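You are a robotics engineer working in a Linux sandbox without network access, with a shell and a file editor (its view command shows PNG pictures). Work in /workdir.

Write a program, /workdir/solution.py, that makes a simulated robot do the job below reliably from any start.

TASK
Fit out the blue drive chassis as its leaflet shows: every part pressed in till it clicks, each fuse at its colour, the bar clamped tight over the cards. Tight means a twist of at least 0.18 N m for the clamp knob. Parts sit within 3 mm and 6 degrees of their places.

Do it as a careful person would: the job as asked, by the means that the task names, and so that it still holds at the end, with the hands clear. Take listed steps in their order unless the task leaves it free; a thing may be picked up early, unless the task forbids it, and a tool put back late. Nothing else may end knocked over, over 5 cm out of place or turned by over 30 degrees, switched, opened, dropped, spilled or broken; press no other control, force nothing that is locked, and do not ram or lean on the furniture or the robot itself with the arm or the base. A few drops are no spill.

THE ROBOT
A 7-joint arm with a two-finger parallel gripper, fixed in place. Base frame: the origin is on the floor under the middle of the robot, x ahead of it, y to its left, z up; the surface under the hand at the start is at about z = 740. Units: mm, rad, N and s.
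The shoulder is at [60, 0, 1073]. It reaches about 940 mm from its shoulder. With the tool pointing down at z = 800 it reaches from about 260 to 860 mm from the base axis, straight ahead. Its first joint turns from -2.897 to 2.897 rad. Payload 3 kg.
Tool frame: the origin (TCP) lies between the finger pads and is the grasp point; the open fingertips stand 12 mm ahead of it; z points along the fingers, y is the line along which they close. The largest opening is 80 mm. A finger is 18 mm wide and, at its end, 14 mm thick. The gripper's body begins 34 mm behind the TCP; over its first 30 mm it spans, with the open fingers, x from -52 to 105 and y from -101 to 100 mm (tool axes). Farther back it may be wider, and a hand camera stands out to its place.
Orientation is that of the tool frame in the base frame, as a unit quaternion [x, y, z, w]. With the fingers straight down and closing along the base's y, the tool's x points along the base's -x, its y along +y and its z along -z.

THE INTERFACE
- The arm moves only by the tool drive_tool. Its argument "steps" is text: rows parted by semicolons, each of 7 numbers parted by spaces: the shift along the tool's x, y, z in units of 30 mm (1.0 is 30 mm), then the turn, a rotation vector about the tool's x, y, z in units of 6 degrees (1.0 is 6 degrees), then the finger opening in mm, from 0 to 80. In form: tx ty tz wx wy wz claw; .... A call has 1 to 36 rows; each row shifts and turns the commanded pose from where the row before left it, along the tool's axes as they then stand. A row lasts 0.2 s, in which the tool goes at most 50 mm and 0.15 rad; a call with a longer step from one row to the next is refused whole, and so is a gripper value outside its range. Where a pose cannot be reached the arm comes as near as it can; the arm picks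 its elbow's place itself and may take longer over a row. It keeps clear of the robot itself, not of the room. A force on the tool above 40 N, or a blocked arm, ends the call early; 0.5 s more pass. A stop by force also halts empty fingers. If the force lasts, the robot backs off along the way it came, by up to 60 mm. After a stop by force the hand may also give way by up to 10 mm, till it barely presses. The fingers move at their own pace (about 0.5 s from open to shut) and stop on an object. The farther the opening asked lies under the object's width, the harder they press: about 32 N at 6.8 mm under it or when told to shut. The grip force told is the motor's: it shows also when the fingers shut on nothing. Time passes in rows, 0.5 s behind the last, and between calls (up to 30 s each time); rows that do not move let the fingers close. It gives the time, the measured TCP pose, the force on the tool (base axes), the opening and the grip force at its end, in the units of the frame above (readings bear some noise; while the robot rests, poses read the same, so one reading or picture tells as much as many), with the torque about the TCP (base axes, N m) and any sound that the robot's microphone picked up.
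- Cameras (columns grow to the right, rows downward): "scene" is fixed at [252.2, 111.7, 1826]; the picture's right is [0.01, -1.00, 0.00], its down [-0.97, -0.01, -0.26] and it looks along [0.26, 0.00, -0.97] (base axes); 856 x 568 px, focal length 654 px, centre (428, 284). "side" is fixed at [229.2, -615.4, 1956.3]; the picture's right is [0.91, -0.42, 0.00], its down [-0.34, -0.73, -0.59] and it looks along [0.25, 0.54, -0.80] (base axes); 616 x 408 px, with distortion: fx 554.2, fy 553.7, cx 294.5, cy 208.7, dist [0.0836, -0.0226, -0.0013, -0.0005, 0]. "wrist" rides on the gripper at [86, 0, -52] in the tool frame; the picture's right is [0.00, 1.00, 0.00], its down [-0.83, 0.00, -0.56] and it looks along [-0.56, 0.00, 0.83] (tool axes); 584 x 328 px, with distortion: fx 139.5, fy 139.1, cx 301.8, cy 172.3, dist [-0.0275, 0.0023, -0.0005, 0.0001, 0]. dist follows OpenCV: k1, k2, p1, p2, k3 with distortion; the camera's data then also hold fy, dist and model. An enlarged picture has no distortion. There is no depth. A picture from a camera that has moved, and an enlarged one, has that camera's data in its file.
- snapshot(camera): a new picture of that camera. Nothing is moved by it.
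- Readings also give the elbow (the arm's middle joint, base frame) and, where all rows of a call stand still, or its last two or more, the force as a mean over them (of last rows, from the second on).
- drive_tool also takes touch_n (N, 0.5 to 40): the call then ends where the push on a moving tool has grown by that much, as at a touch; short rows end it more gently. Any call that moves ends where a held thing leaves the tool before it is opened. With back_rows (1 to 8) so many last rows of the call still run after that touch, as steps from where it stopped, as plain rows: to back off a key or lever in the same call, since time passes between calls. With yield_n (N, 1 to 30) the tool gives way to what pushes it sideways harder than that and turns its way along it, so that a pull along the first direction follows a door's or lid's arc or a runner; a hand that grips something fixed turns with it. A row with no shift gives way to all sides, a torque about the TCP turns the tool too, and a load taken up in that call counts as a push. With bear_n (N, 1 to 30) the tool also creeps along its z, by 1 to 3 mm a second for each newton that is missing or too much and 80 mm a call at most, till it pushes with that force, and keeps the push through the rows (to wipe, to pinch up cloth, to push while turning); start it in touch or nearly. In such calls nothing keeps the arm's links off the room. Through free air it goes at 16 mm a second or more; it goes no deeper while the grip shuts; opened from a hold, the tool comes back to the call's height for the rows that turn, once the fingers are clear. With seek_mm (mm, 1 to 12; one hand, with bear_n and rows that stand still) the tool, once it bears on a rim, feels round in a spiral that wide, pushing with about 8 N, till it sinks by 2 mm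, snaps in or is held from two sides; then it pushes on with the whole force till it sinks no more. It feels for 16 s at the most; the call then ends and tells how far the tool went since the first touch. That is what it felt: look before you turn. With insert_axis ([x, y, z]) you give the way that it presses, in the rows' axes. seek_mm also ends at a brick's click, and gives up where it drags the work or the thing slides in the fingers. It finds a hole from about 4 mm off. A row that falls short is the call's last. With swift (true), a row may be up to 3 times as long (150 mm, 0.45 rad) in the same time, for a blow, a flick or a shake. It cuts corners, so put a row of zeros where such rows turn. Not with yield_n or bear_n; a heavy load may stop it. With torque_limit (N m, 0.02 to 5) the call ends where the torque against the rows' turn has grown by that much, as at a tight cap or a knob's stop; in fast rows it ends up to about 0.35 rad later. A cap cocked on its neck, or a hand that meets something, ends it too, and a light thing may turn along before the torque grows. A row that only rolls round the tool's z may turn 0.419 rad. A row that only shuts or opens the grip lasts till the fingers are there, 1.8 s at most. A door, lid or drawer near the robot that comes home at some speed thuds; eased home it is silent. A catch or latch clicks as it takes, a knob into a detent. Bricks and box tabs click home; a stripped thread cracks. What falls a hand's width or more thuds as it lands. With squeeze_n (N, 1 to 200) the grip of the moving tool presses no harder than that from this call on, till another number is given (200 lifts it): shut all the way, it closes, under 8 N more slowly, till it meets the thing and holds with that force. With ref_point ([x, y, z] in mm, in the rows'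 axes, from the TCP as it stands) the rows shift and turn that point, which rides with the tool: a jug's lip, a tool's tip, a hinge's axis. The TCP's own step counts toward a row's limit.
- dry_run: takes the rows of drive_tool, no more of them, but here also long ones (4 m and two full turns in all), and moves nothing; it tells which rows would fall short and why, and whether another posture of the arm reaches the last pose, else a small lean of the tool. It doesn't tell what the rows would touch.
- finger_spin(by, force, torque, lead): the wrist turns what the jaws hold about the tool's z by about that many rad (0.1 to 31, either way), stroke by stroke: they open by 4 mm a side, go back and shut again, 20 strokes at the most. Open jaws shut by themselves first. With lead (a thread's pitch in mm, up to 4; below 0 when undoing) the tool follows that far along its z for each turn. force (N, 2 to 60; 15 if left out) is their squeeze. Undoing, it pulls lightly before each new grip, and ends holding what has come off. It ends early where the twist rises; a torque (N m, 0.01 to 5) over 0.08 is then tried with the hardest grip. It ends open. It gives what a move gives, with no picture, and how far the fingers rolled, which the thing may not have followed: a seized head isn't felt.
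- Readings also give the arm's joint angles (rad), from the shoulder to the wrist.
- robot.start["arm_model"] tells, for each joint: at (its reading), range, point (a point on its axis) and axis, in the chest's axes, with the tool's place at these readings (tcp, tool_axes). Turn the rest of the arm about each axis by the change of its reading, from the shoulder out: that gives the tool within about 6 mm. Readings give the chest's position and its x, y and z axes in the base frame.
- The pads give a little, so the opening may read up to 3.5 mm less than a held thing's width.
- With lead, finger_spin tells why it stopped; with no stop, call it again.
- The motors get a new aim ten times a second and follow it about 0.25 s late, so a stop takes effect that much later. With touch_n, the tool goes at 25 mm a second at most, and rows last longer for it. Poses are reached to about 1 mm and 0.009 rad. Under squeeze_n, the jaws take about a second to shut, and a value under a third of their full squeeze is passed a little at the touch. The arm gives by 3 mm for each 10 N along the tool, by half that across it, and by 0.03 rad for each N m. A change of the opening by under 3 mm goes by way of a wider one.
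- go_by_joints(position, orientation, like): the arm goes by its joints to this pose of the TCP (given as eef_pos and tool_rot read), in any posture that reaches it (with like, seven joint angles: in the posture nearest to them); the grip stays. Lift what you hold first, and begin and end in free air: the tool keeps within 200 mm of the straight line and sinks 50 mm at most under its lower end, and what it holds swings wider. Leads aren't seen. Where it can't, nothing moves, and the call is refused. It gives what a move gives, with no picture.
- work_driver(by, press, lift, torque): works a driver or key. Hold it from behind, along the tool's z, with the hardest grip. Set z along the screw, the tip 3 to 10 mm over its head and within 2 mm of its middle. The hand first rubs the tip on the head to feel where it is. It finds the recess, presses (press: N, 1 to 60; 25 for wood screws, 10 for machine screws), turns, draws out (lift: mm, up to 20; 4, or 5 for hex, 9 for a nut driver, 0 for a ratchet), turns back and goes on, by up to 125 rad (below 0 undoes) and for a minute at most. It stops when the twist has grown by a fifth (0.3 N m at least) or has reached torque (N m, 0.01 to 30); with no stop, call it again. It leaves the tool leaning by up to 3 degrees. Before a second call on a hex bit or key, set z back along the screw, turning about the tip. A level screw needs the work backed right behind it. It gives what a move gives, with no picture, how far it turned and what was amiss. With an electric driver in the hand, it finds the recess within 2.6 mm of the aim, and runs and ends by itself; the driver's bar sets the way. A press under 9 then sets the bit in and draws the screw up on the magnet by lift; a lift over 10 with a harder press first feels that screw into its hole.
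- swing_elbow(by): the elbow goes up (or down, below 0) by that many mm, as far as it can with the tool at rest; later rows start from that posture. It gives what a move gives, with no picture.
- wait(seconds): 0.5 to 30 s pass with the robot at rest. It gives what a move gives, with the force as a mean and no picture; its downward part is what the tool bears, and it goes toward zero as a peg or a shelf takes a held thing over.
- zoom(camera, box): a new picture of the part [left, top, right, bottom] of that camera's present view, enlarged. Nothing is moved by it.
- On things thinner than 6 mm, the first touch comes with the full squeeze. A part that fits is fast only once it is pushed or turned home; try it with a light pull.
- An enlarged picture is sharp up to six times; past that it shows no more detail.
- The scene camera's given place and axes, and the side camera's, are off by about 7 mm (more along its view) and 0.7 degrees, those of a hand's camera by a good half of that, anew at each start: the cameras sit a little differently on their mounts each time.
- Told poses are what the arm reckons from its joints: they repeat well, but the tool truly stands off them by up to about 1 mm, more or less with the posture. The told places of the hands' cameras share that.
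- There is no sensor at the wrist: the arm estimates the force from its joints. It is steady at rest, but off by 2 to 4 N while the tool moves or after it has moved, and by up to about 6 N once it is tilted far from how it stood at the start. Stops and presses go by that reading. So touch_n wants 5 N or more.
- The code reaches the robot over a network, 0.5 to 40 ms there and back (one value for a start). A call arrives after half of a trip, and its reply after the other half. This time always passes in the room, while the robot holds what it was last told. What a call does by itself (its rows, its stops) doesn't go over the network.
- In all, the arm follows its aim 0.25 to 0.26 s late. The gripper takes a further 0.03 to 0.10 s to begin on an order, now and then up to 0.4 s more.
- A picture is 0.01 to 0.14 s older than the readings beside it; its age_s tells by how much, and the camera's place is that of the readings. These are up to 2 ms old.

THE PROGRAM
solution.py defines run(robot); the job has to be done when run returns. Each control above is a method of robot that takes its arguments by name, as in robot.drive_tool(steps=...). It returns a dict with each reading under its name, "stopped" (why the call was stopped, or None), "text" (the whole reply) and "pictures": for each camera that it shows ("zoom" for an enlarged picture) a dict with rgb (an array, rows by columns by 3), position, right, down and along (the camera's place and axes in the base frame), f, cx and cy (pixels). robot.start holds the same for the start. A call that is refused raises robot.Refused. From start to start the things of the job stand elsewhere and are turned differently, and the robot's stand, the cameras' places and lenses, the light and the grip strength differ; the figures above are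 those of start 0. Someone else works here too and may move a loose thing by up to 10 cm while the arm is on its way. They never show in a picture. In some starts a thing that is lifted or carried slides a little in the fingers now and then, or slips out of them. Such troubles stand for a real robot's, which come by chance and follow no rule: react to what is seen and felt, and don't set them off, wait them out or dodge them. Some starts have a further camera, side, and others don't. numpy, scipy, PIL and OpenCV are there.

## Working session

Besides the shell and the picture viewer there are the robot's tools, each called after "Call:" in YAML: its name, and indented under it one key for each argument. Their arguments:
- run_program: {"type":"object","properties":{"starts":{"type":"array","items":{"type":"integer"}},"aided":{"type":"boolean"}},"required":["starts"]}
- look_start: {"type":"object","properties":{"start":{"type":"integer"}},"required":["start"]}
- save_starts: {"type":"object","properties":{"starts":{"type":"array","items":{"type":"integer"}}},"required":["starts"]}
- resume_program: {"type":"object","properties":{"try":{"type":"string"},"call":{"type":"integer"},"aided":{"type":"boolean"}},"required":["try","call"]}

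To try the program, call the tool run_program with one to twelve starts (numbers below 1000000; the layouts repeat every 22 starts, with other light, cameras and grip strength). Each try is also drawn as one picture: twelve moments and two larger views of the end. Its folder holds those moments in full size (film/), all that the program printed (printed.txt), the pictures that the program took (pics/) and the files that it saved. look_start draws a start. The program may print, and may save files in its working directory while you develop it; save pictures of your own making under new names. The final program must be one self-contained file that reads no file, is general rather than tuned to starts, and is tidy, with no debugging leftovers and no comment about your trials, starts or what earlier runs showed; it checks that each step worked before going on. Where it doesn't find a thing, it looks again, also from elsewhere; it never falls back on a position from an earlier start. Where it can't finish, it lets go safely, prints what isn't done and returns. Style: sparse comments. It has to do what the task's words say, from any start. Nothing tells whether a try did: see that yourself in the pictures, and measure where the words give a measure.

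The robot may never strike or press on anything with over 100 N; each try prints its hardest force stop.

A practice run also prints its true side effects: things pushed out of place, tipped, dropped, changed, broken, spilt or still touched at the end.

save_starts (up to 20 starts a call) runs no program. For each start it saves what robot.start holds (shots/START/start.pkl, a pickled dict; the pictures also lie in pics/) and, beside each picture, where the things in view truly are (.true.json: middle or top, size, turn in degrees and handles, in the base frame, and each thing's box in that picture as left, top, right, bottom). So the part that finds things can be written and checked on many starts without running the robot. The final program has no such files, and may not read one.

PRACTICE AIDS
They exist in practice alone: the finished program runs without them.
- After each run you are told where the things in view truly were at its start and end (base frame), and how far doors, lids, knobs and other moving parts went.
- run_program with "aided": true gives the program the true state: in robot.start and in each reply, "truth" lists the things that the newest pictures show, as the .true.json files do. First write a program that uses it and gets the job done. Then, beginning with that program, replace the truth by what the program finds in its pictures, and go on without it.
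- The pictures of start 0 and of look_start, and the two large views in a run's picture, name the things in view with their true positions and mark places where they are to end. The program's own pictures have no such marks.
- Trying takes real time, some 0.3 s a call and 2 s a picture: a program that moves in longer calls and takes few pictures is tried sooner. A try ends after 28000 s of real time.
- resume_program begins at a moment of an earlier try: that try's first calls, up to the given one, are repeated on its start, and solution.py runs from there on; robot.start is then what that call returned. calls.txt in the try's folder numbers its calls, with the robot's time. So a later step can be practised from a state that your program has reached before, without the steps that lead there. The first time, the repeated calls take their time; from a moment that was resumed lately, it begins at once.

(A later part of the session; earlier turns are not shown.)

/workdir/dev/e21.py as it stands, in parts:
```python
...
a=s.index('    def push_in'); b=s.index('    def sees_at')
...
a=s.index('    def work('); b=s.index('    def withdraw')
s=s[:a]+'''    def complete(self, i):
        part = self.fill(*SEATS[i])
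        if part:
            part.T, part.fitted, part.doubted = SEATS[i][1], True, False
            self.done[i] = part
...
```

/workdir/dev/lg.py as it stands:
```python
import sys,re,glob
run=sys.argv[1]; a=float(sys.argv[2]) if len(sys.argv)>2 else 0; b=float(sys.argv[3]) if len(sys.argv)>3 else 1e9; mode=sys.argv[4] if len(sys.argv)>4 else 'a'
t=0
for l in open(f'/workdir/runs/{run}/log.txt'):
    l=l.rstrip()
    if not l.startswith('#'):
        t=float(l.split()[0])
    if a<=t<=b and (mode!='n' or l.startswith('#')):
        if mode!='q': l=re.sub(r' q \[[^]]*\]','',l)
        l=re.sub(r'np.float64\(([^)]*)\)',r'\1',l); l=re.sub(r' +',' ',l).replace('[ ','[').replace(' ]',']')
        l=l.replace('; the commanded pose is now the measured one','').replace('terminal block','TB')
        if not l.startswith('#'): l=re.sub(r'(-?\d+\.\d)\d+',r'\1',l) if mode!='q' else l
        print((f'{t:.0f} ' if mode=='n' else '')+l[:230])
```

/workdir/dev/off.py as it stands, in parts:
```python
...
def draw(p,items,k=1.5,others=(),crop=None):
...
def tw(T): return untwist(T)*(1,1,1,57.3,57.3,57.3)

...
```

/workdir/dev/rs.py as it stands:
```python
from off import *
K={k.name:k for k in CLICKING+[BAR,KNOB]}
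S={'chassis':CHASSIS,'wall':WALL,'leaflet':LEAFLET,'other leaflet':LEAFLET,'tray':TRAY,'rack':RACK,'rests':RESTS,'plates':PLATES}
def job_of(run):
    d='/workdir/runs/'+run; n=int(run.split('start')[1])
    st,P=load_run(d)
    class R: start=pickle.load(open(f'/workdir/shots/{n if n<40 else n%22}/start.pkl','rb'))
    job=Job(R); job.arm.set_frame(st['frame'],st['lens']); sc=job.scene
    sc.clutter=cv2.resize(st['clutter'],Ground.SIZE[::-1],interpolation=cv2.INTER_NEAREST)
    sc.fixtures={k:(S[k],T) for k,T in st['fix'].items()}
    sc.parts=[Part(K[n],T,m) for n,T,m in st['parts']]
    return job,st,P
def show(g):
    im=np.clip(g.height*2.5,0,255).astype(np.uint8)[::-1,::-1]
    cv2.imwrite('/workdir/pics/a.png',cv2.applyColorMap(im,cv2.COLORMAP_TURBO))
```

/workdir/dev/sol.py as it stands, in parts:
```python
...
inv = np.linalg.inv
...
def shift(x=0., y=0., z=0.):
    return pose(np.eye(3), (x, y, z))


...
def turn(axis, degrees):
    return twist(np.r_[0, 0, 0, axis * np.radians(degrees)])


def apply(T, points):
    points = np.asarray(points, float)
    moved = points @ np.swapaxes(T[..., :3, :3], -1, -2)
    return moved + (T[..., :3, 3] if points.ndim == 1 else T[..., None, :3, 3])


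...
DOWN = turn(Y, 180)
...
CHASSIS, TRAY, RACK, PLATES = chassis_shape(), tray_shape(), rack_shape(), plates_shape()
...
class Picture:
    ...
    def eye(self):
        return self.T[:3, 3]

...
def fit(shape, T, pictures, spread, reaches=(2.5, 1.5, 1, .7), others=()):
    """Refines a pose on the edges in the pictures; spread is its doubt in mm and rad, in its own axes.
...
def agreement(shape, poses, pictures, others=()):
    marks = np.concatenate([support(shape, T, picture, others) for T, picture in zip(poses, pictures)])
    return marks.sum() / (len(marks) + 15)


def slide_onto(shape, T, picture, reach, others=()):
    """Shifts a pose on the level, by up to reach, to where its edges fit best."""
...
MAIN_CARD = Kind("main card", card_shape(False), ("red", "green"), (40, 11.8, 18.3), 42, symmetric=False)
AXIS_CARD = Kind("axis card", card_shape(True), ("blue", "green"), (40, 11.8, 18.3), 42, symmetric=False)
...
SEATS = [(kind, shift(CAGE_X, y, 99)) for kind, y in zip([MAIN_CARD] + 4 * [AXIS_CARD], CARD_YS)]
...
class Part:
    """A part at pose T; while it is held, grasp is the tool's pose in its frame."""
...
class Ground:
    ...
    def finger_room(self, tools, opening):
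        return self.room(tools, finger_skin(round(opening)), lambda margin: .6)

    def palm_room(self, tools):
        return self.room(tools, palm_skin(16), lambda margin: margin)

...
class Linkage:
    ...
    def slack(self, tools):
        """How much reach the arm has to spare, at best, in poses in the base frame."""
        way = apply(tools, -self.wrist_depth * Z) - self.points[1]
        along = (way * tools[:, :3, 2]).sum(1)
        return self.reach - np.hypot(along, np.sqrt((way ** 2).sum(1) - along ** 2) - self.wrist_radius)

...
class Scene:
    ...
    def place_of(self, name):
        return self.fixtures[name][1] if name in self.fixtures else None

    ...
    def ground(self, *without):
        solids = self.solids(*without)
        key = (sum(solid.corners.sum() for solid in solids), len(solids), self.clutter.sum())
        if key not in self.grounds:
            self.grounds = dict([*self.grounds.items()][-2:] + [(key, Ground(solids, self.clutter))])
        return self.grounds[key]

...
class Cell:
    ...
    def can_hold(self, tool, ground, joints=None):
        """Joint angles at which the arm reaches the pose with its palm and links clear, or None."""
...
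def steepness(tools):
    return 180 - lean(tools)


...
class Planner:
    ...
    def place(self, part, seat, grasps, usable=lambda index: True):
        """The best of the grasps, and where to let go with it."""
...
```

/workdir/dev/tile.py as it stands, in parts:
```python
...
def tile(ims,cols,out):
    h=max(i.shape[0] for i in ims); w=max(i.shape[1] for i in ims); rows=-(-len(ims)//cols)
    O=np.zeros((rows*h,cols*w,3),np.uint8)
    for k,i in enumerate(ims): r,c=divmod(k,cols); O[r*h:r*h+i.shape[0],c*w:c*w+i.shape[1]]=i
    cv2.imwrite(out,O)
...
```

```bash
cd /workdir; python3 dev/lg.py 054_start114 420 4800 a | grep -v "drag option" | cut -c1-200 | tail -n 120; A=($(ls runs/054_start114/pics/*zoom.png)); echo ${#A[@]}
```

```text
437.2 [78.8 176.0 43.2] tilt [-21.7 -12.0] yaw 134.8 err [0.7 -0.5 -0.5] F [1.3, -0.4, 1.2] Tz 0.1 w 0.0 18.0
437.9 [78.2 177.1 44.5] tilt [-21.7 -12.0] yaw 134.8 err [0.5 0.3 0.4] F [0.7, -0.8, 0.3] Tz 0.1 w 0.0 17.0
438.7 [78.3 176.1 43.4] tilt [-21.7 -12.0] yaw 134.8 err [0.6 -0.3 -0.1] F [0.6, -1.5, 0.3] Tz 0.1 w 0.0 17.8
440.4 [79.5 176.6 30.5] tilt [-21.7 -12.0] yaw 134.8 err [1.8 0.1 3.9] F [1.0, -1.6, 1.6] Tz 0.1 w 0.0 17.0 stopped in row 4: the force on the tool changed by as much as was asked; the commanded pose 
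441.2 [79.3 176.9 30.4] tilt [-21.4 -12.5] yaw 134.8 err [1.6 0.4 3.8] F [0.5, -0.2, 7.2] Tz 0.2 w 0.0 17.5
441.9 [78.9 176.5 30.6] tilt [-21.5 -12.4] yaw 134.9 err [1.2 0.0 2.2] F [1.1, 0.3, 4.2] Tz 0.1 w 0.0 17.4
444.0 [68.5 206.9 32.4] tilt [-21.7 -12.5] yaw 134.6 err [2.8 -2.4 3.9] F [3.3, -6.2, 7.2] Tz 0.2 w 0.0 17.7
445.2 [66.2 209.4 47.4] tilt [-21.5 -12.3] yaw 134.9 err [0.5 0.0 -1.0] F [0.8, -0.4, 1.1] Tz 0.1 w 0.0 17.6
447.3 [7.6 263.3 186.2] tilt [0.0 0.2] yaw 149.8 err [1.0 -0.3 0.2] F [0.3, -1.7, -0.3] Tz 0.0 w 80.0 0.1
448.3 [7.6 263.2 186.2] tilt [0.0 0.2] yaw 149.8 err [0.7 -0.3 0.1] F [1.0, -1.5, 1.1] Tz 0.0 w 80.0 0.0 out of reach, approached as far as the arm can: row 1
451.9 [9.3 231.0 149.8] tilt [0.0 0.0] yaw 59.9 err [0.6 -0.5 0.1] F [0.4, -0.4, 0.0] Tz -0.0 w 80.0 0.2
456.1 [52.8 253.2 149.6] tilt [0.0 0.0] yaw -59.9 err [0.2 -0.3 -0.0] F [0.5, -0.5, 0.8] Tz 0.1 w 80.0 0.0
456.9 [52.8 253.3 149.7] tilt [0.0 0.0] yaw -59.9 err [0.1 -0.0 0.0] F [0.6, -1.0, 1.0] Tz 0.1 w 80.0 0.2 out of reach, approached as far as the arm can: row 1
# examine [72.9 220.28 9.23] [('axis card', 0.76, 0.07)] [13, 14, 15]
# found axis card [76.78 213.29 8.6] up [0. 0.92 -0.4] yaw 59.75 merit 0.76
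# plan axis card [76.78 213.29 8.6] cost 37.63 home False tilt 21.61 opening 46.0 [0. 7.78 -8.44]
466.1 [79.7 210.9 70.5] tilt [-10.8 -18.4] yaw 149.7 err [-0.2 -0.4 -0.2] F [1.6, -1.2, 0.6] Tz 0.1 w 46.0 0.0
# sight 16 axis card [0.51 0.02 -0.33 0.04 0.08 0.19] 127 0.86
467.0 [80.0 212.3 56.1] tilt [-10.6 -18.7] yaw 149.7 err [0.0 0.4 -0.8] F [0.6, -1.4, 0.8] Tz 0.2 w 46.0 0.0
467.7 [80.0 211.8 57.2] tilt [-10.6 -18.7] yaw 149.7 err [0.1 0.1 -0.1] F [0.8, -1.8, 0.6] Tz 0.1 w 46.0 0.1
470.0 [79.9 211.5 15.5] tilt [-10.6 -18.7] yaw 149.7 err [0. -0.1 -0.5] F [0.3, -1.3, 1.7] Tz 0.2 w 46.0 0.0
471.1 [80.0 211.4 15.5] tilt [-10.6 -18.7] yaw 149.7 err [0.1 -0.2 -0.5] F [-0.2, -1.7, 1.6] Tz 0.2 w 39.4 24.9
473.8 [79.7 211.7 69.1] tilt [-10.6 -18.7] yaw 149.7 err [-0.2 0.0 -0.9] F [1.5, -0.9, 0.5] Tz 0.2 w 39.4 25.0
474.7 [79.8 211.9 69.2] tilt [-10.6 -18.7] yaw 149.7 err [-0.1 0.2 -0.8] F [1.1, -1.3, 0.6] Tz 0.2 w 39.4 25.1
# in hand 17 axis card [-1.33 0.01 -0.65 0.03 -1.59 -0.03] merit 0.54 moved 2.31
# deliver 29.04 False [-220. 264.28 3.69] 141.34 4.78
479.4 [-219.7 261.7 68.3] tilt [4.8 0.3] yaw 90.2 err [0.2 -0.2 0.2] F [0.1, -0.3, -0.4] Tz 0.1 w 39.4 25.1
# in hand 18 axis card [-0.03 0.04 0.15 0.01 -1.05 -0.02] merit 0.63 moved 1.3
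480.4 [-219.9 261.7 57.9] tilt [4.8 0.3] yaw 90.2 err [-0.0 -0.1 -0.3] F [0.5, 0.0, -0.3] Tz 0.1 w 39.4 25.2
481.1 [-220.2 262.0 59.3] tilt [3.8 0.2] yaw 90.2 err [-0.3 0.0 1.0] F [0.6, -1.4, 0.6] Tz 0.0 w 39.4 25.2
481.8 [-220.3 261.8 58.0] tilt [3.8 0.3] yaw 90.2 err [-0.6 -0.1 0.4] F [0.4, -1.3, 0.8] Tz 0.0 w 39.4 25.2
484.1 [-219.6 262.1 14.5] tilt [3.8 0.1] yaw 90.2 err [0.0 0.1 1.7] F [0.9, -0.5, 3.7] Tz 0.1 w 39.4 24.9
485.3 [-220.8 261.8 13.0] tilt [3.8 0.1] yaw 90.2 err [-1.1 -0.1 0.2] F [0.6, -0.9, 1.7] Tz 0.1 w 50.4 0.1
488.6 [-219.9 262.2 91.8] tilt [3.8 0.1] yaw 90.2 err [-0.4 0.2 1.] F [1.2, -0.5, 0.2] Tz 0.0 w 50.4 0.1
490.3 [-212.1 355.5 188.9] tilt [0.1 -0.0] yaw 90.0 err [-0.3 0.0 1.0] F [1.4, -0.3, 0.3] Tz 0.0 w 80.0 0.0
493.1 [-269.6 312.3 151.6] tilt [0.1 0.0] yaw 30.1 err [0.1 0.2 0.0] F [0.9, -0.8, 1.0] Tz 0.1 w 80.0 0.0
496.5 [-177.6 320.5 151.4] tilt [0.1 0.4] yaw -59.9 err [0.1 0.4 -0.1] F [0.5, -1.5, 1.1] Tz 0.0 w 80.0 0.1
# confirm axis card [-219.75 270.15 11.12] -0.17
# examine [-219.75 270.15 11.12] [('axis card', 0.85, 0.21)] [19, 20, 21]
# found axis card [-218.32 280.19 10.47] up [0. 1. -0.01] yaw 0.8 merit 0.85
# plan axis card [-218.32 280.19 10.47] cost 15.98 home False tilt 40.29 opening 52.0 [0. 6.13 -4.01]
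500.9 [-218.7 275.2 48.7] tilt [40.2 0.3] yaw -89.2 err [-0.4 0.1 0.2] F [1.0, -0.3, 0.2] Tz -0.0 w 52.0 0.0
# sight 22 axis card [-1.04 -0.07 -0.4 -0.02 -0.23 0.11] 155 0.9
501.7 [-219.9 275.4 33.7] tilt [40.1 0.3] yaw -89.2 err [-0.5 0.0 -0.7] F [1.4, -1.2, 1.2] Tz 0.1 w 52.0 0.0
503.0 [-219.8 275.4 16.3] tilt [40.1 0.3] yaw -89.2 err [-0.5 0. -0.1] F [1.5, -0.9, 0.7] Tz 0.1 w 52.0 0.0
504.1 [-219.7 275.4 16.3] tilt [40.1 0.3] yaw -89.2 err [-0.4 0. -0.1] F [1.6, -0.7, 0.4] Tz 0.0 w 39.3 25.1
506.8 [-219.5 275.2 70.2] tilt [40.1 0.3] yaw -89.2 err [-0.2 -0.1 -0.2] F [1.3, -0.1, -0.1] Tz -0.0 w 39.3 25.1
507.7 [-219.4 275.2 70.1] tilt [40.1 0.3] yaw -89.2 err [-0.1 -0.1 -0.3] F [1.3, 0.5, -0.4] Tz -0.1 w 39.3 25.6
# in hand 23 axis card [-0.21 0.02 -0.37 -0.07 0.28 0.04] merit 0.7 moved 0.67
# deliver 11.22 False [39.42 291.18 90.] 0.0 50.36
513.6 [37. 286.4 138.9] tilt [43.9 -24.8] yaw 60.7 err [0.4 0.3 -0.6] F [0.6, -0.3, -0.6] Tz -0.0 w 39.3 24.8
514.4 [37. 286.4 138.6] tilt [44.2 -24.1] yaw 61.3 err [0.2 0.2 -0.6] F [1.8, 0.5, -0.4] Tz 0.0 w 39.3 25.2 out of reach, approached as far as the arm can: row 1
# in hand 24 axis card [-0.02 0.04 0.13 -0.02 -0.28 -0.] merit 0.64 moved 0.52
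# rack [-3.28 4. 0.43 0.01 0.01 -0.01] 0.24
515.3 [37.4 285.8 128.8] tilt [44.1 -24.3] yaw 61.2 err [0.6 -0.3 -0.7] F [1.8, -0.5, 0.1] Tz 0.1 w 39.3 25.6
516.0 [36.9 286.3 128.8] tilt [44.1 -24.2] yaw 61.2 err [0.3 0.4 -0.7] F [1.5, -0.6, -0.1] Tz 0.0 w 39.3 25.1
516.7 [37. 285.1 128.7] tilt [44.1 -24.2] yaw 61.2 err [0.6 -0.5 -1.3] F [0.9, -1.0, -0.1] Tz 0.0 w 39.3 25.1
517.7 [36.1 286.4 129.8] tilt [43.6 -23.8] yaw 61.2 err [-0.0 0.3 -0.7] F [1.9, -0.3, -0.7] Tz 0.0 w 39.3 25.1
518.4 [36.1 286.3 129.8] tilt [43.7 -23.9] yaw 61.1 err [-0.3 0.5 -0.5] F [1.7, 0.0, -1.4] Tz 0.0 w 39.3 24.8
519.1 [36.9 285.2 129.9] tilt [43.7 -23.9] yaw 61.1 err [0.0 -0.3 -0.3] F [2.2, 0.2, -1.4] Tz 0.1 w 39.3 25.0
519.9 [37.3 286.1 129.7] tilt [43.7 -23.9] yaw 61.1 err [0.6 0.1 -0.3] F [1.6, -1.0, -1.1] Tz 0.0 w 39.3 25.2
520.6 [36.2 286.4 129.4] tilt [43.6 -23.8] yaw 61.0 err [-0.1 0.5 -0.6] F [0.9, -0.5, -0.6] Tz 0.0 w 39.3 25.2
521.3 [37.3 285.3 129.2] tilt [43.6 -23.8] yaw 61.2 err [0.7 -0.2 -0.9] F [0.7, -0.9, -0.4] Tz -0.0 w 39.3 25.0
523.3 [37.0 285.8 103.7] tilt [43.7 -23.9] yaw 61.1 err [0.4 0.2 18.3] F [0.3, -0.2, 0.1] Tz 0.1 w 39.3 25.4 stopped in row 8: the force on the tool changed by as much as was asked; the commanded pose
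524.4 [36.7 285.7 103.6] tilt [43.6 -23.8] yaw 61.0 err [0.1 0.1 18.2] F [0.3, -0.6, 0.8] Tz -0.0 w 39.3 25.3 stopped in row 3: the force on the tool changed by as much as was asked; the commanded pos
525.5 [36.6 285.7 103.5] tilt [43.5 -24.0] yaw 61.0 err [0. 0.1 18.1] F [1.8, -0.2, 0.6] Tz 0.1 w 39.3 24.9 stopped in row 3: the force on the tool changed by as much as was asked; the commanded pose 
# missed pocket 0
526.2 [35.8 285.2 128.7] tilt [43.7 -24.1] yaw 60.8 err [-0.8 -0.3 -0.8] F [1.1, -0.8, -0.1] Tz -0.0 w 39.3 24.9
526.9 [37.8 287.9 129.2] tilt [43.8 -24.2] yaw 60.9 err [0.0 -0.1 -0.3] F [1.7, -1.2, -0.8] Tz 0.0 w 39.3 25.3
529.0 [38.1 288.1 103.2] tilt [43.6 -24.3] yaw 60.8 err [0.3 0.0 18.4] F [1.6, -1.7, 0.5] Tz 0.2 w 39.3 25.7 stopped in row 8: the force on the tool changed by as much as was asked; the commanded pose
530.0 [38.1 288.3 103.1] tilt [43.7 -24.1] yaw 60.9 err [0.3 0.2 18.3] F [1.0, -0.1, 1.5] Tz 0.0 w 39.3 24.8 stopped in row 3: the force on the tool changed by as much as was asked; the commanded pose
531.1 [38.2 288.3 103.0] tilt [43.7 -24.1] yaw 60.9 err [0.4 0.2 18.2] F [1.8, 0.5, 0.8] Tz -0.0 w 39.3 24.8 stopped in row 3: the force on the tool changed by as much as was asked; the commanded pose
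# missed pocket -2.5
532.0 [38.3 288.3 129.2] tilt [43.8 -24.2] yaw 60.9 err [0.5 0.2 -0.3] F [1.1, -0.8, -0.3] Tz 0.1 w 39.3 24.8
532.7 [35.7 284.3 129.5] tilt [43.8 -24.2] yaw 60.9 err [0.3 0.5 -0.0] F [1.8, -0.2, 0.0] Tz -0.0 w 39.3 24.9
533.4 [35.8 284.2 129.5] tilt [43.8 -24.2] yaw 60.9 err [0.6 0.8 -0.1] F [1.2, 0.0, -0.7] Tz -0.1 w 39.3 24.9
534.1 [34.6 283.1 129.2] tilt [43.8 -24.2] yaw 60.9 err [-0.2 0.0 -0.4] F [1.7, 1.4, -0.3] Tz -0.0 w 39.3 25.1
534.8 [35.9 283.3 129.5] tilt [43.8 -24.2] yaw 60.9 err [0.5 -0.0 -0.3] F [1.7, 0.6, -0.5] Tz 0.0 w 39.3 24.8
535.5 [35.9 283.4 129.4] tilt [43.8 -24.2] yaw 60.9 err [0.8 -0.2 -0.5] F [1.8, 0.4, -0.9] Tz 0.0 w 39.3 25.6
536.2 [34.7 284.7 130.3] tilt [43.8 -24.2] yaw 60.9 err [-0.1 0.9 0.3] F [1.4, -0.9, -0.7] Tz 0.0 w 39.3 24.7
537.0 [35.6 283.5 128.9] tilt [43.8 -24.2] yaw 60.9 err [0.3 0.3 -0.6] F [1.5, 0.0, 0.0] Tz 0.0 w 39.3 25.1
538.9 [35.8 283.7 103.0] tilt [43.8 -24.2] yaw 60.9 err [0.5 0.5 18.2] F [1.2, -1.3, 0.5] Tz 0.0 w 39.3 24.9 stopped in row 7: the force on the tool changed by as much as was asked; the commanded pose
540.0 [35.7 283.5 102.9] tilt [43.7 -24.1] yaw 60.8 err [0.4 0.3 18.1] F [1.6, -0.2, 1.3] Tz 0.0 w 39.3 25.0 stopped in row 3: the force on the tool changed by as much as was asked; the commanded pose
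541.0 [35.6 283.3 102.8] tilt [43.7 -24.1] yaw 60.8 err [0.3 0.1 18.0] F [1.9, -0.5, 1.9] Tz 0.1 w 39.3 24.8 stopped in row 3: the force on the tool changed by as much as was asked; the commanded pose
# missed pocket 2.5
541.9 [35.8 283.3 129.5] tilt [43.9 -24.1] yaw 61.0 err [0.5 0.1 -0.0] F [2.2, 0.0, -0.9] Tz 0.1 w 39.3 24.7
542.6 [39.5 290.6 130.0] tilt [43.9 -24.1] yaw 61.0 err [0.5 0.3 0.4] F [1.7, -0.4, -0.2] Tz 0.0 w 39.3 25.0
543.3 [39.3 290.5 129.6] tilt [43.8 -24.2] yaw 61.0 err [0.5 0.4 0.3] F [2.3, -0.8, -0.2] Tz 0.0 w 39.3 25.5
545.3 [39.6 290.2 102.9] tilt [43.8 -24.2] yaw 61.0 err [0.8 0.1 18.4] F [1.1, -0.5, 0.9] Tz 0.1 w 39.3 25.2 stopped in row 7: the force on the tool changed by as much as was asked; the commanded pose
546.4 [39.7 290.1 102.8] tilt [43.8 -24.2] yaw 61.0 err [0.9 0.0 18.3] F [0.4, -1.4, 0.7] Tz 0.0 w 39.3 24.9 stopped in row 3: the force on the tool changed by as much as was asked; the commanded pose
547.5 [39.4 289.9 102.8] tilt [43.7 -24.1] yaw 60.9 err [0.6 -0.1 18.3] F [1.5, -1.5, 2.1] Tz 0.2 w 39.3 25.0 stopped in row 3: the force on the tool changed by as much as was asked; the commanded pos
# missed pocket -5
548.3 [39.1 290.0 128.5] tilt [43.9 -24.1] yaw 61.0 err [0.3 -0.0 -1.0] F [2.1, -0.2, 0.0] Tz 0.1 w 39.3 24.8
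549.2 [34.3 282.3 129.0] tilt [43.9 -24.1] yaw 61.0 err [0.2 0.7 -0.5] F [1.4, 0.2, -1.3] Tz -0.0 w 39.3 25.9
549.9 [34.2 281.2 128.9] tilt [43.8 -24.2] yaw 60.9 err [0.2 0.1 -1.] F [2.0, 0.0, -0.5] Tz -0.0 w 39.3 24.9
551.9 [34.5 280.5 102.8] tilt [43.8 -24.2] yaw 60.9 err [0.5 -0.5 17.7] F [1.5, 0.0, 1.2] Tz 0.2 w 39.3 24.8 stopped in row 7: the force on the tool changed by as much as was asked; the commanded pose
552.9 [34.5 281.5 102.7] tilt [43.7 -24.2] yaw 61.0 err [0.5 0.4 17.6] F [2.4, 0.2, 2.6] Tz 0.0 w 39.3 25.0 stopped in row 3: the force on the tool changed by as much as was asked; the commanded pose 
554.0 [34.4 281.3 102.7] tilt [43.6 -24.3] yaw 60.8 err [0.4 0.2 17.6] F [2.1, 0.1, 1.7] Tz -0.0 w 39.3 24.7 stopped in row 3: the force on the tool changed by as much as was asked; the commanded pose
# missed pocket 5
555.1 [34.2 281.2 102.2] tilt [43.8 -24.2] yaw 61.0 err [0.2 0.1 -0.5] F [1.5, 0.3, 0.4] Tz 0.0 w 50.3 0.0 heard: thud
556.6 [34.3 281.1 129.7] tilt [43.8 -24.2] yaw 61.0 err [0.3 0.0 -0.5] F [1.7, -0.6, 0.3] Tz -0.0 w 50.3 0.1
561.4 [-29.0 330.2 274.4] tilt [0.1 0.0] yaw 150.0 err [-0.0 0.2 -0.3] F [1.2, -0.8, 0.6] Tz 0.0 w 80.0 0.1
564.8 [-26.2 297.7 237.8] tilt [0.0 0.0] yaw 60.1 err [0.6 -0.0 -0.5] F [0.3, -1.5, 1.2] Tz -0.0 w 80.0 0.0
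565.6 [-26.4 297.9 238.6] tilt [0.0 0.0] yaw 60.1 err [0.2 0.1 0.4] F [0.2, -1.1, 0.8] Tz 0.0 w 80.0 0.1 out of reach, approached as far as the arm can: row 1
567.4 [37.9 247.4 237.9] tilt [0.0 0.2] yaw 90.0 err [-0.2 -0.1 -0.5] F [0.8, -1.2, -0.3] Tz 0.0 w 80.0 0.0
# confirm axis card [37.33 286.58 97.98] -0.25
# examine [37.33 286.58 97.98] [('axis card', -0.17, 0.05)] [25, 26, 27]
570.0 [38.2 268.1 270.3] tilt [0.0 0.2] yaw 90.0 err [0.0 0.2 -0.3] F [0.1, -1.7, 1.0] Tz 0.0 w 80.0 0.1
572.6 [-71.9 328.8 233.4] tilt [-0.0 -0.0] yaw 30.2 err [0.1 0.3 0.4] F [0.7, -0.8, 0.2] Tz 0.1 w 80.0 0.1
573.7 [-71.7 328.8 233.3] tilt [-0.0 0.1] yaw 30.3 err [0.2 0.2 0.2] F [0.7, -0.7, 0.2] Tz 0.0 w 80.0 0.1 out of reach, approached as far as the arm can: row 1
575.9 [-38.2 154.0 194.5] tilt [6.1 -3.4] yaw 60.2 err [0.0 0.2 -0.1] F [0.7, -1.1, 1.8] Tz 0.1 w 80.0 0.2
579.7 [84.7 129.7 195.4] tilt [9.8 3.0] yaw 147.6 err [-0.5 0.0 -0.7] F [1.0, -1.1, 1.1] Tz 0.0 w 80.0 0.0
# spots blue [[85, 398, 13], [76, 413, 8], [100, 407, 6], [61, 158, 14], [79, 158, 16], [76, 383, 29]]
584.8 [21.6 360.4 130.9] tilt [3.8 -5.9] yaw 30.0 err [-0.1 0.5 0.3] F [2.2, -1.6, 1.2] Tz 0.2 w 80.0 0.1
588.9 [48.6 316.9 132.1] tilt [10.1 -2.1] yaw 117.7 err [0.1 0.2 0.0] F [0.7, -1.5, 1.0] Tz 0.1 w 80.0 0.0
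# examine [85.33 397.58 12.54] [('axis card', 0.75, 0.14)] [33, 32, 25]
# found axis card [85.57 403.12 6.34] up [-0. -1. 0.08] yaw 146.94 merit 0.75
# drag axis card [85.57 403.12 6.34] None
594.9 [-169.3 -0.1 260.1] tilt [0.2 0.3] yaw 0.1 err [0.7 -0.1 0.1] F [1.0, -0.5, 1.0] Tz 0.0 w 80.0 0.0
595.7 [-169.3 -0.1 260.0] tilt [0.2 0.3] yaw 0.1 err [0.4 -0.0 -0.0] F [1.0, -0.7, 1.4] Tz 0.0 w 80.0 0.0 out of reach, approached as far as the arm can: row 1
34
```

```bash
cd /workdir; grep -h "plan .* card.*home False" runs/*/log.txt | cut -c1-150; grep -h "deliver" -A0 runs/0[345]*/log.txt | grep False | grep " 90\.\s*\]" | cut -c1-120; cd dev; cat > c5.py <<'E'
from rs import *
import sol
for run in ('054_start114','051_start110','051_start112','051_start113'):
  job,st,P=job_of(run) if run!='054_start114' else job_of(run); sc=job.scene
  sc.fixtures.pop('rack')
  for seat_i,kind in ((4,AXIS_CARD),(0,MAIN_CARD),(2,AXIS_CARD)):
    sc.parts=[Part(k,T) for i,(k,T) in enumerate(SEATS[:5]) if i!=seat_i]
    card=Part(kind,np.eye(4)); sc.parts.append(card)
    for side,tilt in ((90,1 if kind is AXIS_CARD else 4),(-90,4)):
      out=[]
      for yaw in (0,90,180,270):
        T=turn(Z,yaw)@turn(X,side)@turn(X,tilt*np.sign(side)*-1*-1); T=shift(-220,100,-apply(T,kind.shape.corners)[:,2].min())@T; card.T=T
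        job.planner.rests=lambda part,ground:(np.eye(4)[None],np.array([200.]))
        plan=job.planner.plan(card,SEATS[seat_i][1]); out.append(plan and (round(float(plan.cost),1),int(steepness(plan.pick)),int(steepness(plan.place@plan.grasp))))
      print(run,seat_i,side,T[2,:3],out)
E
sed -i 's/n if n<40 else n%22/n if n<40 else n%22/' rs.py; python3 c5.py
```

```text
# plan axis card [-28.63 304.91  80.51] cost 13.71 home False tilt 22.5 opening 52.0 [-0.   -2.39 -2.57]
# plan axis card [-22.36 334.21  80.46] cost 15.26 home False tilt 32.24 opening 52.0 [-0.   -4.   -2.22]
# plan axis card [-240.01  197.05   11.46] cost 25.7 home False tilt 39.63 opening 48.87 [ 0.    9.99 -8.6 ]
# plan axis card [-198.26  242.54   10.95] cost 34.47 home False tilt 5.21 opening 52.0 [ 0.    2.64 -4.9 ]
# plan axis card [-198.54  270.01   11.2 ] cost 16.02 home False tilt 40.28 opening 52.0 [ 0.    6.13 -4.01]
# plan axis card [-198.5   270.01   10.93] cost 20.03 home False tilt 40.38 opening 52.0 [ 0.    6.13 -4.01]
# plan axis card [-198.5   270.01   10.92] cost 24.03 home False tilt 40.38 opening 52.0 [ 0.    6.13 -4.01]
# plan axis card [-198.5   270.01   10.92] cost 28.03 home False tilt 40.38 opening 52.0 [ 0.    6.13 -4.01]
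# plan axis card [-198.5   270.01   10.92] cost 32.03 home False tilt 40.39 opening 52.0 [ 0.    6.13 -4.01]
# plan axis card [-198.5   270.01   10.91] cost 34.48 home False tilt 5.39 opening 52.0 [ 0.    2.64 -4.9 ]
# plan axis card [-198.5   270.01   10.92] cost 34.7 home False tilt 5.39 opening 52.0 [ 0.    2.64 -4.9 ]
# plan main card [-287.73   63.89    7.01] cost 51.57 home False tilt 32.85 opening 53.62 [  0.     9.79 -10.19]
# plan main card [-287.89   63.81    7.07] cost 52.94 home False tilt 18.24 opening 53.68 [ 0.   12.18 -6.2 ]
# plan main card [-276.67   74.06    6.87] cost 19.79 home False tilt 41.82 opening 52.0 [ 0.    8.49 -0.66]
# plan axis card [-22.12 334.1   80.23] cost 15.05 home False tilt 32.73 opening 52.0 [-0.   -2.27 -1.22]
# plan axis card [ 76.78 213.29   8.6 ] cost 37.63 home False tilt 21.61 opening 46.0 [ 0.    7.78 -8.44]
# plan axis card [-218.32  280.19   10.47] cost 15.98 home False tilt 40.29 opening 52.0 [ 0.    6.13 -4.01]
# deliver 9.94 False [-47.39 219.52  90.  ] 0.0 30.31
# deliver 11.22 False [ 39.42 291.18  90.  ] 0.0 50.36
054_start114 4 90 [ 0.    1.   -0.02] [None, None, None, None]
054_start114 4 -90 [ 0.   -1.   -0.07] [None, None, None, None]
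054_start114 0 90 [ 0.    1.   -0.07] [None, None, None, None]
054_start114 0 -90 [ 0.   -1.   -0.07] [None, None, None, None]
054_start114 2 90 [ 0.    1.   -0.02] [None, None, None, None]
054_start114 2 -90 [ 0.   -1.   -0.07] [None, None, None, None]
051_start110 4 90 [ 0.    1.   -0.02] [None, None, None, None]
051_start110 4 -90 [ 0.   -1.   -0.07] [None, None, None, None]
051_start110 0 90 [ 0.    1.   -0.07] [None, None, None, None]
051_start110 0 -90 [ 0.   -1.   -0.07] [None, None, None, None]
051_start110 2 90 [ 0.    1.   -0.02] [None, None, None, None]
051_start110 2 -90 [ 0.   -1.   -0.07] [None, None, None, None]
051_start112 4 90 [ 0.    1.   -0.02] [None, None, None, None]
051_start112 4 -90 [ 0.   -1.   -0.07] [None, None, None, None]
051_start112 0 90 [ 0.    1.   -0.07] [None, None, None, None]
051_start112 0 -90 [ 0.   -1.   -0.07] [None, None, None, None]
051_start112 2 90 [ 0.    1.   -0.02] [None, None, None, None]
051_start112 2 -90 [ 0.   -1.   -0.07] [None, None, None, None]
051_start113 4 90 [ 0.    1.   -0.02] [None, None, None, None]
051_start113 4 -90 [ 0.   -1.   -0.07] [None, None, None, None]
051_start113 0 90 [ 0.    1.   -0.07] [None, None, None, None]
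051_start113 0 -90 [ 0.   -1.   -0.07] [None, None, None, None]
051_start113 2 90 [ 0.    1.   -0.02] [None, None, None, None]
051_start113 2 -90 [ 0.   -1.   -0.07] [None, None, None, None]
```

```bash
cd /workdir; grep -H "plan .* card.*home False" runs/*/log.txt | cut -d: -f1 | uniq -c; R=$(grep -l "deliver 9.94 False" runs/*/log.txt); echo $R; grep -A32 "deliver 9.94 False" $R | cut -c1-150
```

```text
     11 runs/015_start2/log.txt
      3 runs/015_start8/log.txt
      1 runs/051_start112/log.txt
      2 runs/054_start114/log.txt
runs/051_start112/log.txt
# deliver 9.94 False [-47.39 219.52  90.  ] 0.0 30.31
336.9 [-47.61 217.74 143.3 ] tilt [29.91 -6.51] yaw 77.7 err [ 0.36  0.22 -0.45] F [1.7, -1.5, -1.9] Tz 0.0 w 39.3 29.1 q [0.351, 0.815, 0.38, 1.552, 
338.0 [-47.91 217.84 143.5 ] tilt [29.5  -6.33] yaw 77.9 err [-0.06  0.24 -0.1 ] F [0.6, -1.3, -1.2] Tz -0.01 w 39.3 29.0 q [0.539, 0.782, 0.155, 1.52
# in hand 66 axis card [ 0.15  0.01 -0.1  -0.01 -0.14  0.12] merit 0.83 moved 0.22
# rack [ 0.71 -0.25 -0.07 -0.01  0.    0.01] 0.87
338.9 [-47.51 217.51 134.1 ] tilt [29.6  -6.28] yaw 77.8 err [ 0.34 -0.08  0.43] F [0.9, -1.2, -0.1] Tz 0.26 w 39.3 29.0 q [0.534, 0.801, 0.162, 1.524
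339.6 [-47.21 217.01 133.6 ] tilt [29.6  -6.28] yaw 77.8 err [ 0.06 -0.3  -0.07] F [0.6, -1.2, -0.1] Tz 0.22 w 39.3 29.1 q [0.532, 0.801, 0.162, 1.524
341.9 [-46.79 217.09  88.8 ] tilt [29.27 -6.26] yaw 77.7 err [ 0.48 -0.22 -0.07] F [0.2, -3.2, -0.6] Tz 0.18 w 39.3 29.6 q [0.525, 0.89, 0.182, 1.491,
343.1 [-46.79 217.09  88.8 ] tilt [29.25 -6.43] yaw 77.8 err [ 0.48 -0.22 -0.07] F [0.5, -1.3, -0.6] Tz 0.2 w 50.3 0.1 q [0.525, 0.89, 0.182, 1.491, 0
344.4 [-47.3  217.65 112.2 ] tilt [29.25 -6.43] yaw 77.8 err [0.   0.34 0.08] F [0.5, -0.9, -0.9] Tz -0.06 w 50.3 0.0 q [0.527, 0.843, 0.175, 1.51, 0.
348.2 [-114.02  262.82  256.66] tilt [0.13 0.15] yaw 150.2 err [ 0.36 -0.24 -0.34] F [0.6, -0.9, -0.8] Tz -0.1 w 80.0 0.0 q [0.726, 0.766, 0.101, 1.11
350.0 [-58.8  155.27 220.26] tilt [0.16 0.26] yaw 150.2 err [ 0.52 -0.17 -0.38] F [0.5, -1.1, -1.1] Tz 0.07 w 80.0 0.0 q [0.564, 0.674, 0.091, 1.37, -
353.7 [-110.39  232.22  220.54] tilt [0.2  0.06] yaw 60.1 err [-0.68  0.29 -0.1 ] F [0.4, -2.3, -0.6] Tz 0.03 w 80.0 0.0 q [0.864, 0.714, -0.152, 1.30
# confirm axis card [-46.28 218.88  79.9 ] 0.13
# examine [-46.28 218.88  79.9 ] [('axis card', np.float64(0.84), np.float64(0.0))] [67, 68, 69]
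359.1 [-66.85 248.4  220.91] tilt [0.06 0.12] yaw -59.9 err [0.12 0.16 0.17] F [1.4, -1.3, 0.7] Tz 0.08 w 80.0 0.0 q [0.969, 0.97, -0.457, 0.922, 0.39
360.1 [-66.85 248.1  220.91] tilt [0.06 0.12] yaw -59.9 err [ 0.08 -0.2   0.11] F [1.1, -1.0, 0.6] Tz 0.19 w 80.0 0.0 q [0.901, 0.944, -0.318, 0.932, 
361.9 [-75.15 140.48 245.4 ] tilt [0.06 0.12] yaw -59.9 err [ 0.02 -0.13 -0.79] F [0.5, -0.5, -0.2] Tz -0.09 w 80.0 0.1 q [0.913, 0.599, -0.368, 1.471
362.8 [-75.15 140.68 245.3 ] tilt [0.06 0.12] yaw -59.9 err [ 0.01  0.11 -0.61] F [0.2, -0.6, -0.4] Tz -0.08 w 80.0 0.0 q [0.913, 0.6, -0.367, 1.47, 0
# examine [-47.85 216.47  80.01] [('axis card', np.float64(0.83), np.float64(0.04)), ('axis card', np.float64(0.82), 0)] [67, 71, 69, 68, 70]
# found axis card [-48.02 216.16  80.03] up [-0.    0.05  1.  ] yaw -12.37 merit 0.83
# plan axis card [-48.02 216.16  80.03] cost 0.64 home True tilt 0.0 opening 24.76 [-0.    0.   -3.15]
368.2 [-48.2  216.27 118.7 ] tilt [ 0.16 -0.28] yaw -12.3 err [-0.19  0.11  0.17] F [0.9, -1.6, -0.7] Tz 0.19 w 25.2 0.0 q [0.787, 0.995, -0.164, 1.08
# sight 72 axis card [ 0.3  -0.56  0.06 -0.29 -0.2   0.29] 143 0.85
369.0 [-47.   215.43 105.71] tilt [-0.14  0.1 ] yaw -12.0 err [ 0.84 -0.09  1.14] F [1.6, -1.4, 0.1] Tz 0.11 w 25.2 0.0 q [0.782, 1.025, -0.159, 1.063
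369.7 [-48.3  216.43 103.8 ] tilt [-0.14  0.1 ] yaw -11.9 err [ 0.04  0.85 -0.07] F [1.8, -1.7, 0.2] Tz 0.05 w 25.2 0.0 q [0.784, 1.026, -0.159, 1.063
370.4 [-47.6  215.33 103.91] tilt [-0.14  0.1 ] yaw -11.9 err [ 0.47  0.29 -0.43] F [1.2, -1.0, 0.2] Tz 0.07 w 25.2 0.1 q [0.782, 1.026, -0.159, 1.063
371.8 [-47.5  215.28  86.51] tilt [-0.14  0.1 ] yaw -12.0 err [0.57 0.25 0.67] F [1.4, -0.1, -0.3] Tz 0.16 w 25.2 0.0 q [0.78, 1.054, -0.155, 1.058, 0
372.9 [-47.5  215.58  86.01] tilt [-0.03  0.08] yaw -12.0 err [0.57 0.55 0.17] F [1.5, 1.2, -1.1] Tz 0.04 w 11.4 29.4 q [0.778, 1.054, -0.154, 1.058, 
375.6 [-47.91 215.53 139.81] tilt [-0.14  0.1 ] yaw -11.9 err [ 0.16  0.49 -0.03] F [1.1, -0.7, -1.2] Tz -0.02 w 11.4 28.2 q [0.782, 0.97, -0.159, 1.0
376.6 [-47.81 215.53 139.81] tilt [-0.14  0.1 ] yaw -11.9 err [ 0.26  0.49 -0.03] F [0.8, -0.6, -1.4] Tz -0.03 w 11.4 28.8 q [0.782, 0.97, -0.159, 1.0
# in hand 73 axis card [-0.03  0.08  0.03 -0.46 -0.36  0.33] merit 0.67 moved 1.07
# deliver 0.01 True [ 41.5 -64.   99. ] 0.0 0.8
```

```bash
cd /workdir/dev; cat > c6.py <<'E'
from rs import *
job,st,P=job_of('051_start113'); sc=job.scene; kind=AXIS_CARD
sc.parts=[Part(k,T) for i,(k,T) in enumerate(SEATS[:4])]
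g=sc.ground(); seat=SEATS[4][1]
for side in (1,-1):
  for tilt in (30,35,40,45,50,55):
    for roll in (90,-90):
        tool=shift(z=4)@seat@shift(0,side*7,-3)@turn(X,-side*tilt)@turn(Z,roll)@turn(Z,0)@DOWN
        print(side,tilt,roll,tool[:3,2].round(1),g.finger_room(tool[None],42)[0],g.palm_room(tool[None])[0],job.arm.linkage.slack(job.arm.frame@tool[None]).round(),job.cell.can_hold(tool,g) is not None)
E
python3 c6.py
```

```text
1 30 90 [ 0.  -0.5 -0.9] 8 12 [106.] True
1 30 -90 [ 0.  -0.5 -0.9] 8 -1 [106.] False
1 35 90 [ 0.  -0.6 -0.8] 8 5 [102.] True
1 35 -90 [ 0.  -0.6 -0.8] 8 -1 [102.] False
1 40 90 [ 0.  -0.6 -0.8] 8 5 [98.] True
1 40 -90 [ 0.  -0.6 -0.8] 8 -1 [98.] False
1 45 90 [ 0.  -0.7 -0.7] 8 3 [94.] True
1 45 -90 [ 0.  -0.7 -0.7] 8 -1 [94.] False
1 50 90 [ 0.  -0.8 -0.6] 8 -1 [89.] False
1 50 -90 [ 0.  -0.8 -0.6] 8 -1 [89.] False
1 55 90 [ 0.  -0.8 -0.6] 3 -1 [84.] False
1 55 -90 [ 0.  -0.8 -0.6] 3 -1 [84.] False
-1 30 90 [ 0.   0.5 -0.9] 12 5 [109.] True
-1 30 -90 [ 0.   0.5 -0.9] 12 3 [109.] True
-1 35 90 [ 0.   0.6 -0.8] 12 5 [106.] False
-1 35 -90 [ 0.   0.6 -0.8] 12 5 [106.] False
-1 40 90 [ 0.   0.6 -0.8] 12 5 [102.] False
-1 40 -90 [ 0.   0.6 -0.8] 12 5 [102.] False
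-1 45 90 [ 0.   0.7 -0.7] 12 3 [98.] False
-1 45 -90 [ 0.   0.7 -0.7] 12 3 [98.] False
-1 50 90 [ 0.   0.8 -0.6] 12 3 [94.] False
-1 50 -90 [ 0.   0.8 -0.6] 12 3 [94.] False
-1 55 90 [ 0.   0.8 -0.6] 12 2 [89.] False
-1 55 -90 [ 0.   0.8 -0.6] 12 2 [89.] False
```

```bash
cd /workdir/dev; cat > c7.py <<'E'
from rs import *
job,st,P=job_of('054_start114'); sc=job.scene
T=sc.place_of('rack'); print(tw(T))
ims=[]
for i in (0,3,13,23,24,25,26,27,29):
    F,_=fit(RACK,slide_onto(RACK,T,P[i],12),[P[i]],(3,3,.5,.002,.002,.05),(4,3,2,1.2,.8)); print(i,tw(inv(T)@F),agreement(RACK,[F],[P[i]]))
    ims.append(draw(P[i],[(RACK,T)],1.2))
tile(ims,3,'../pics/a.png')
E
python3 c7.py
```

```text
[ 24.88 264.94   0.     0.     0.   -29.  ]
0 [ 0.47  0.92  0.11 -0.    0.   -0.06] 0.5798081515851061
3 [ 0.28  0.87  0.12 -0.01 -0.    0.02] 0.6473051823468159
13 [-17.15   4.76   0.05  -0.    -0.    -1.26] 0.3203025309325414
23 [ 0.  0.  0.  0.  0. -0.] 0.0
24 [-3.92  7.6   0.12  0.01  0.01 -1.  ] 0.6029390860126925
25 [-10.     7.21  -0.14   0.02  -0.    -1.27] 0.5759665193509045
26 [-9.9   7.2   0.01  0.    0.   -1.41] 0.575002855402638
27 [-9.76  7.13 -0.02 -0.    0.   -1.22] 0.6082242367909363
29 [-10.06   7.42  -0.14  -0.     0.01  -1.33] 0.7757170610405344
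```

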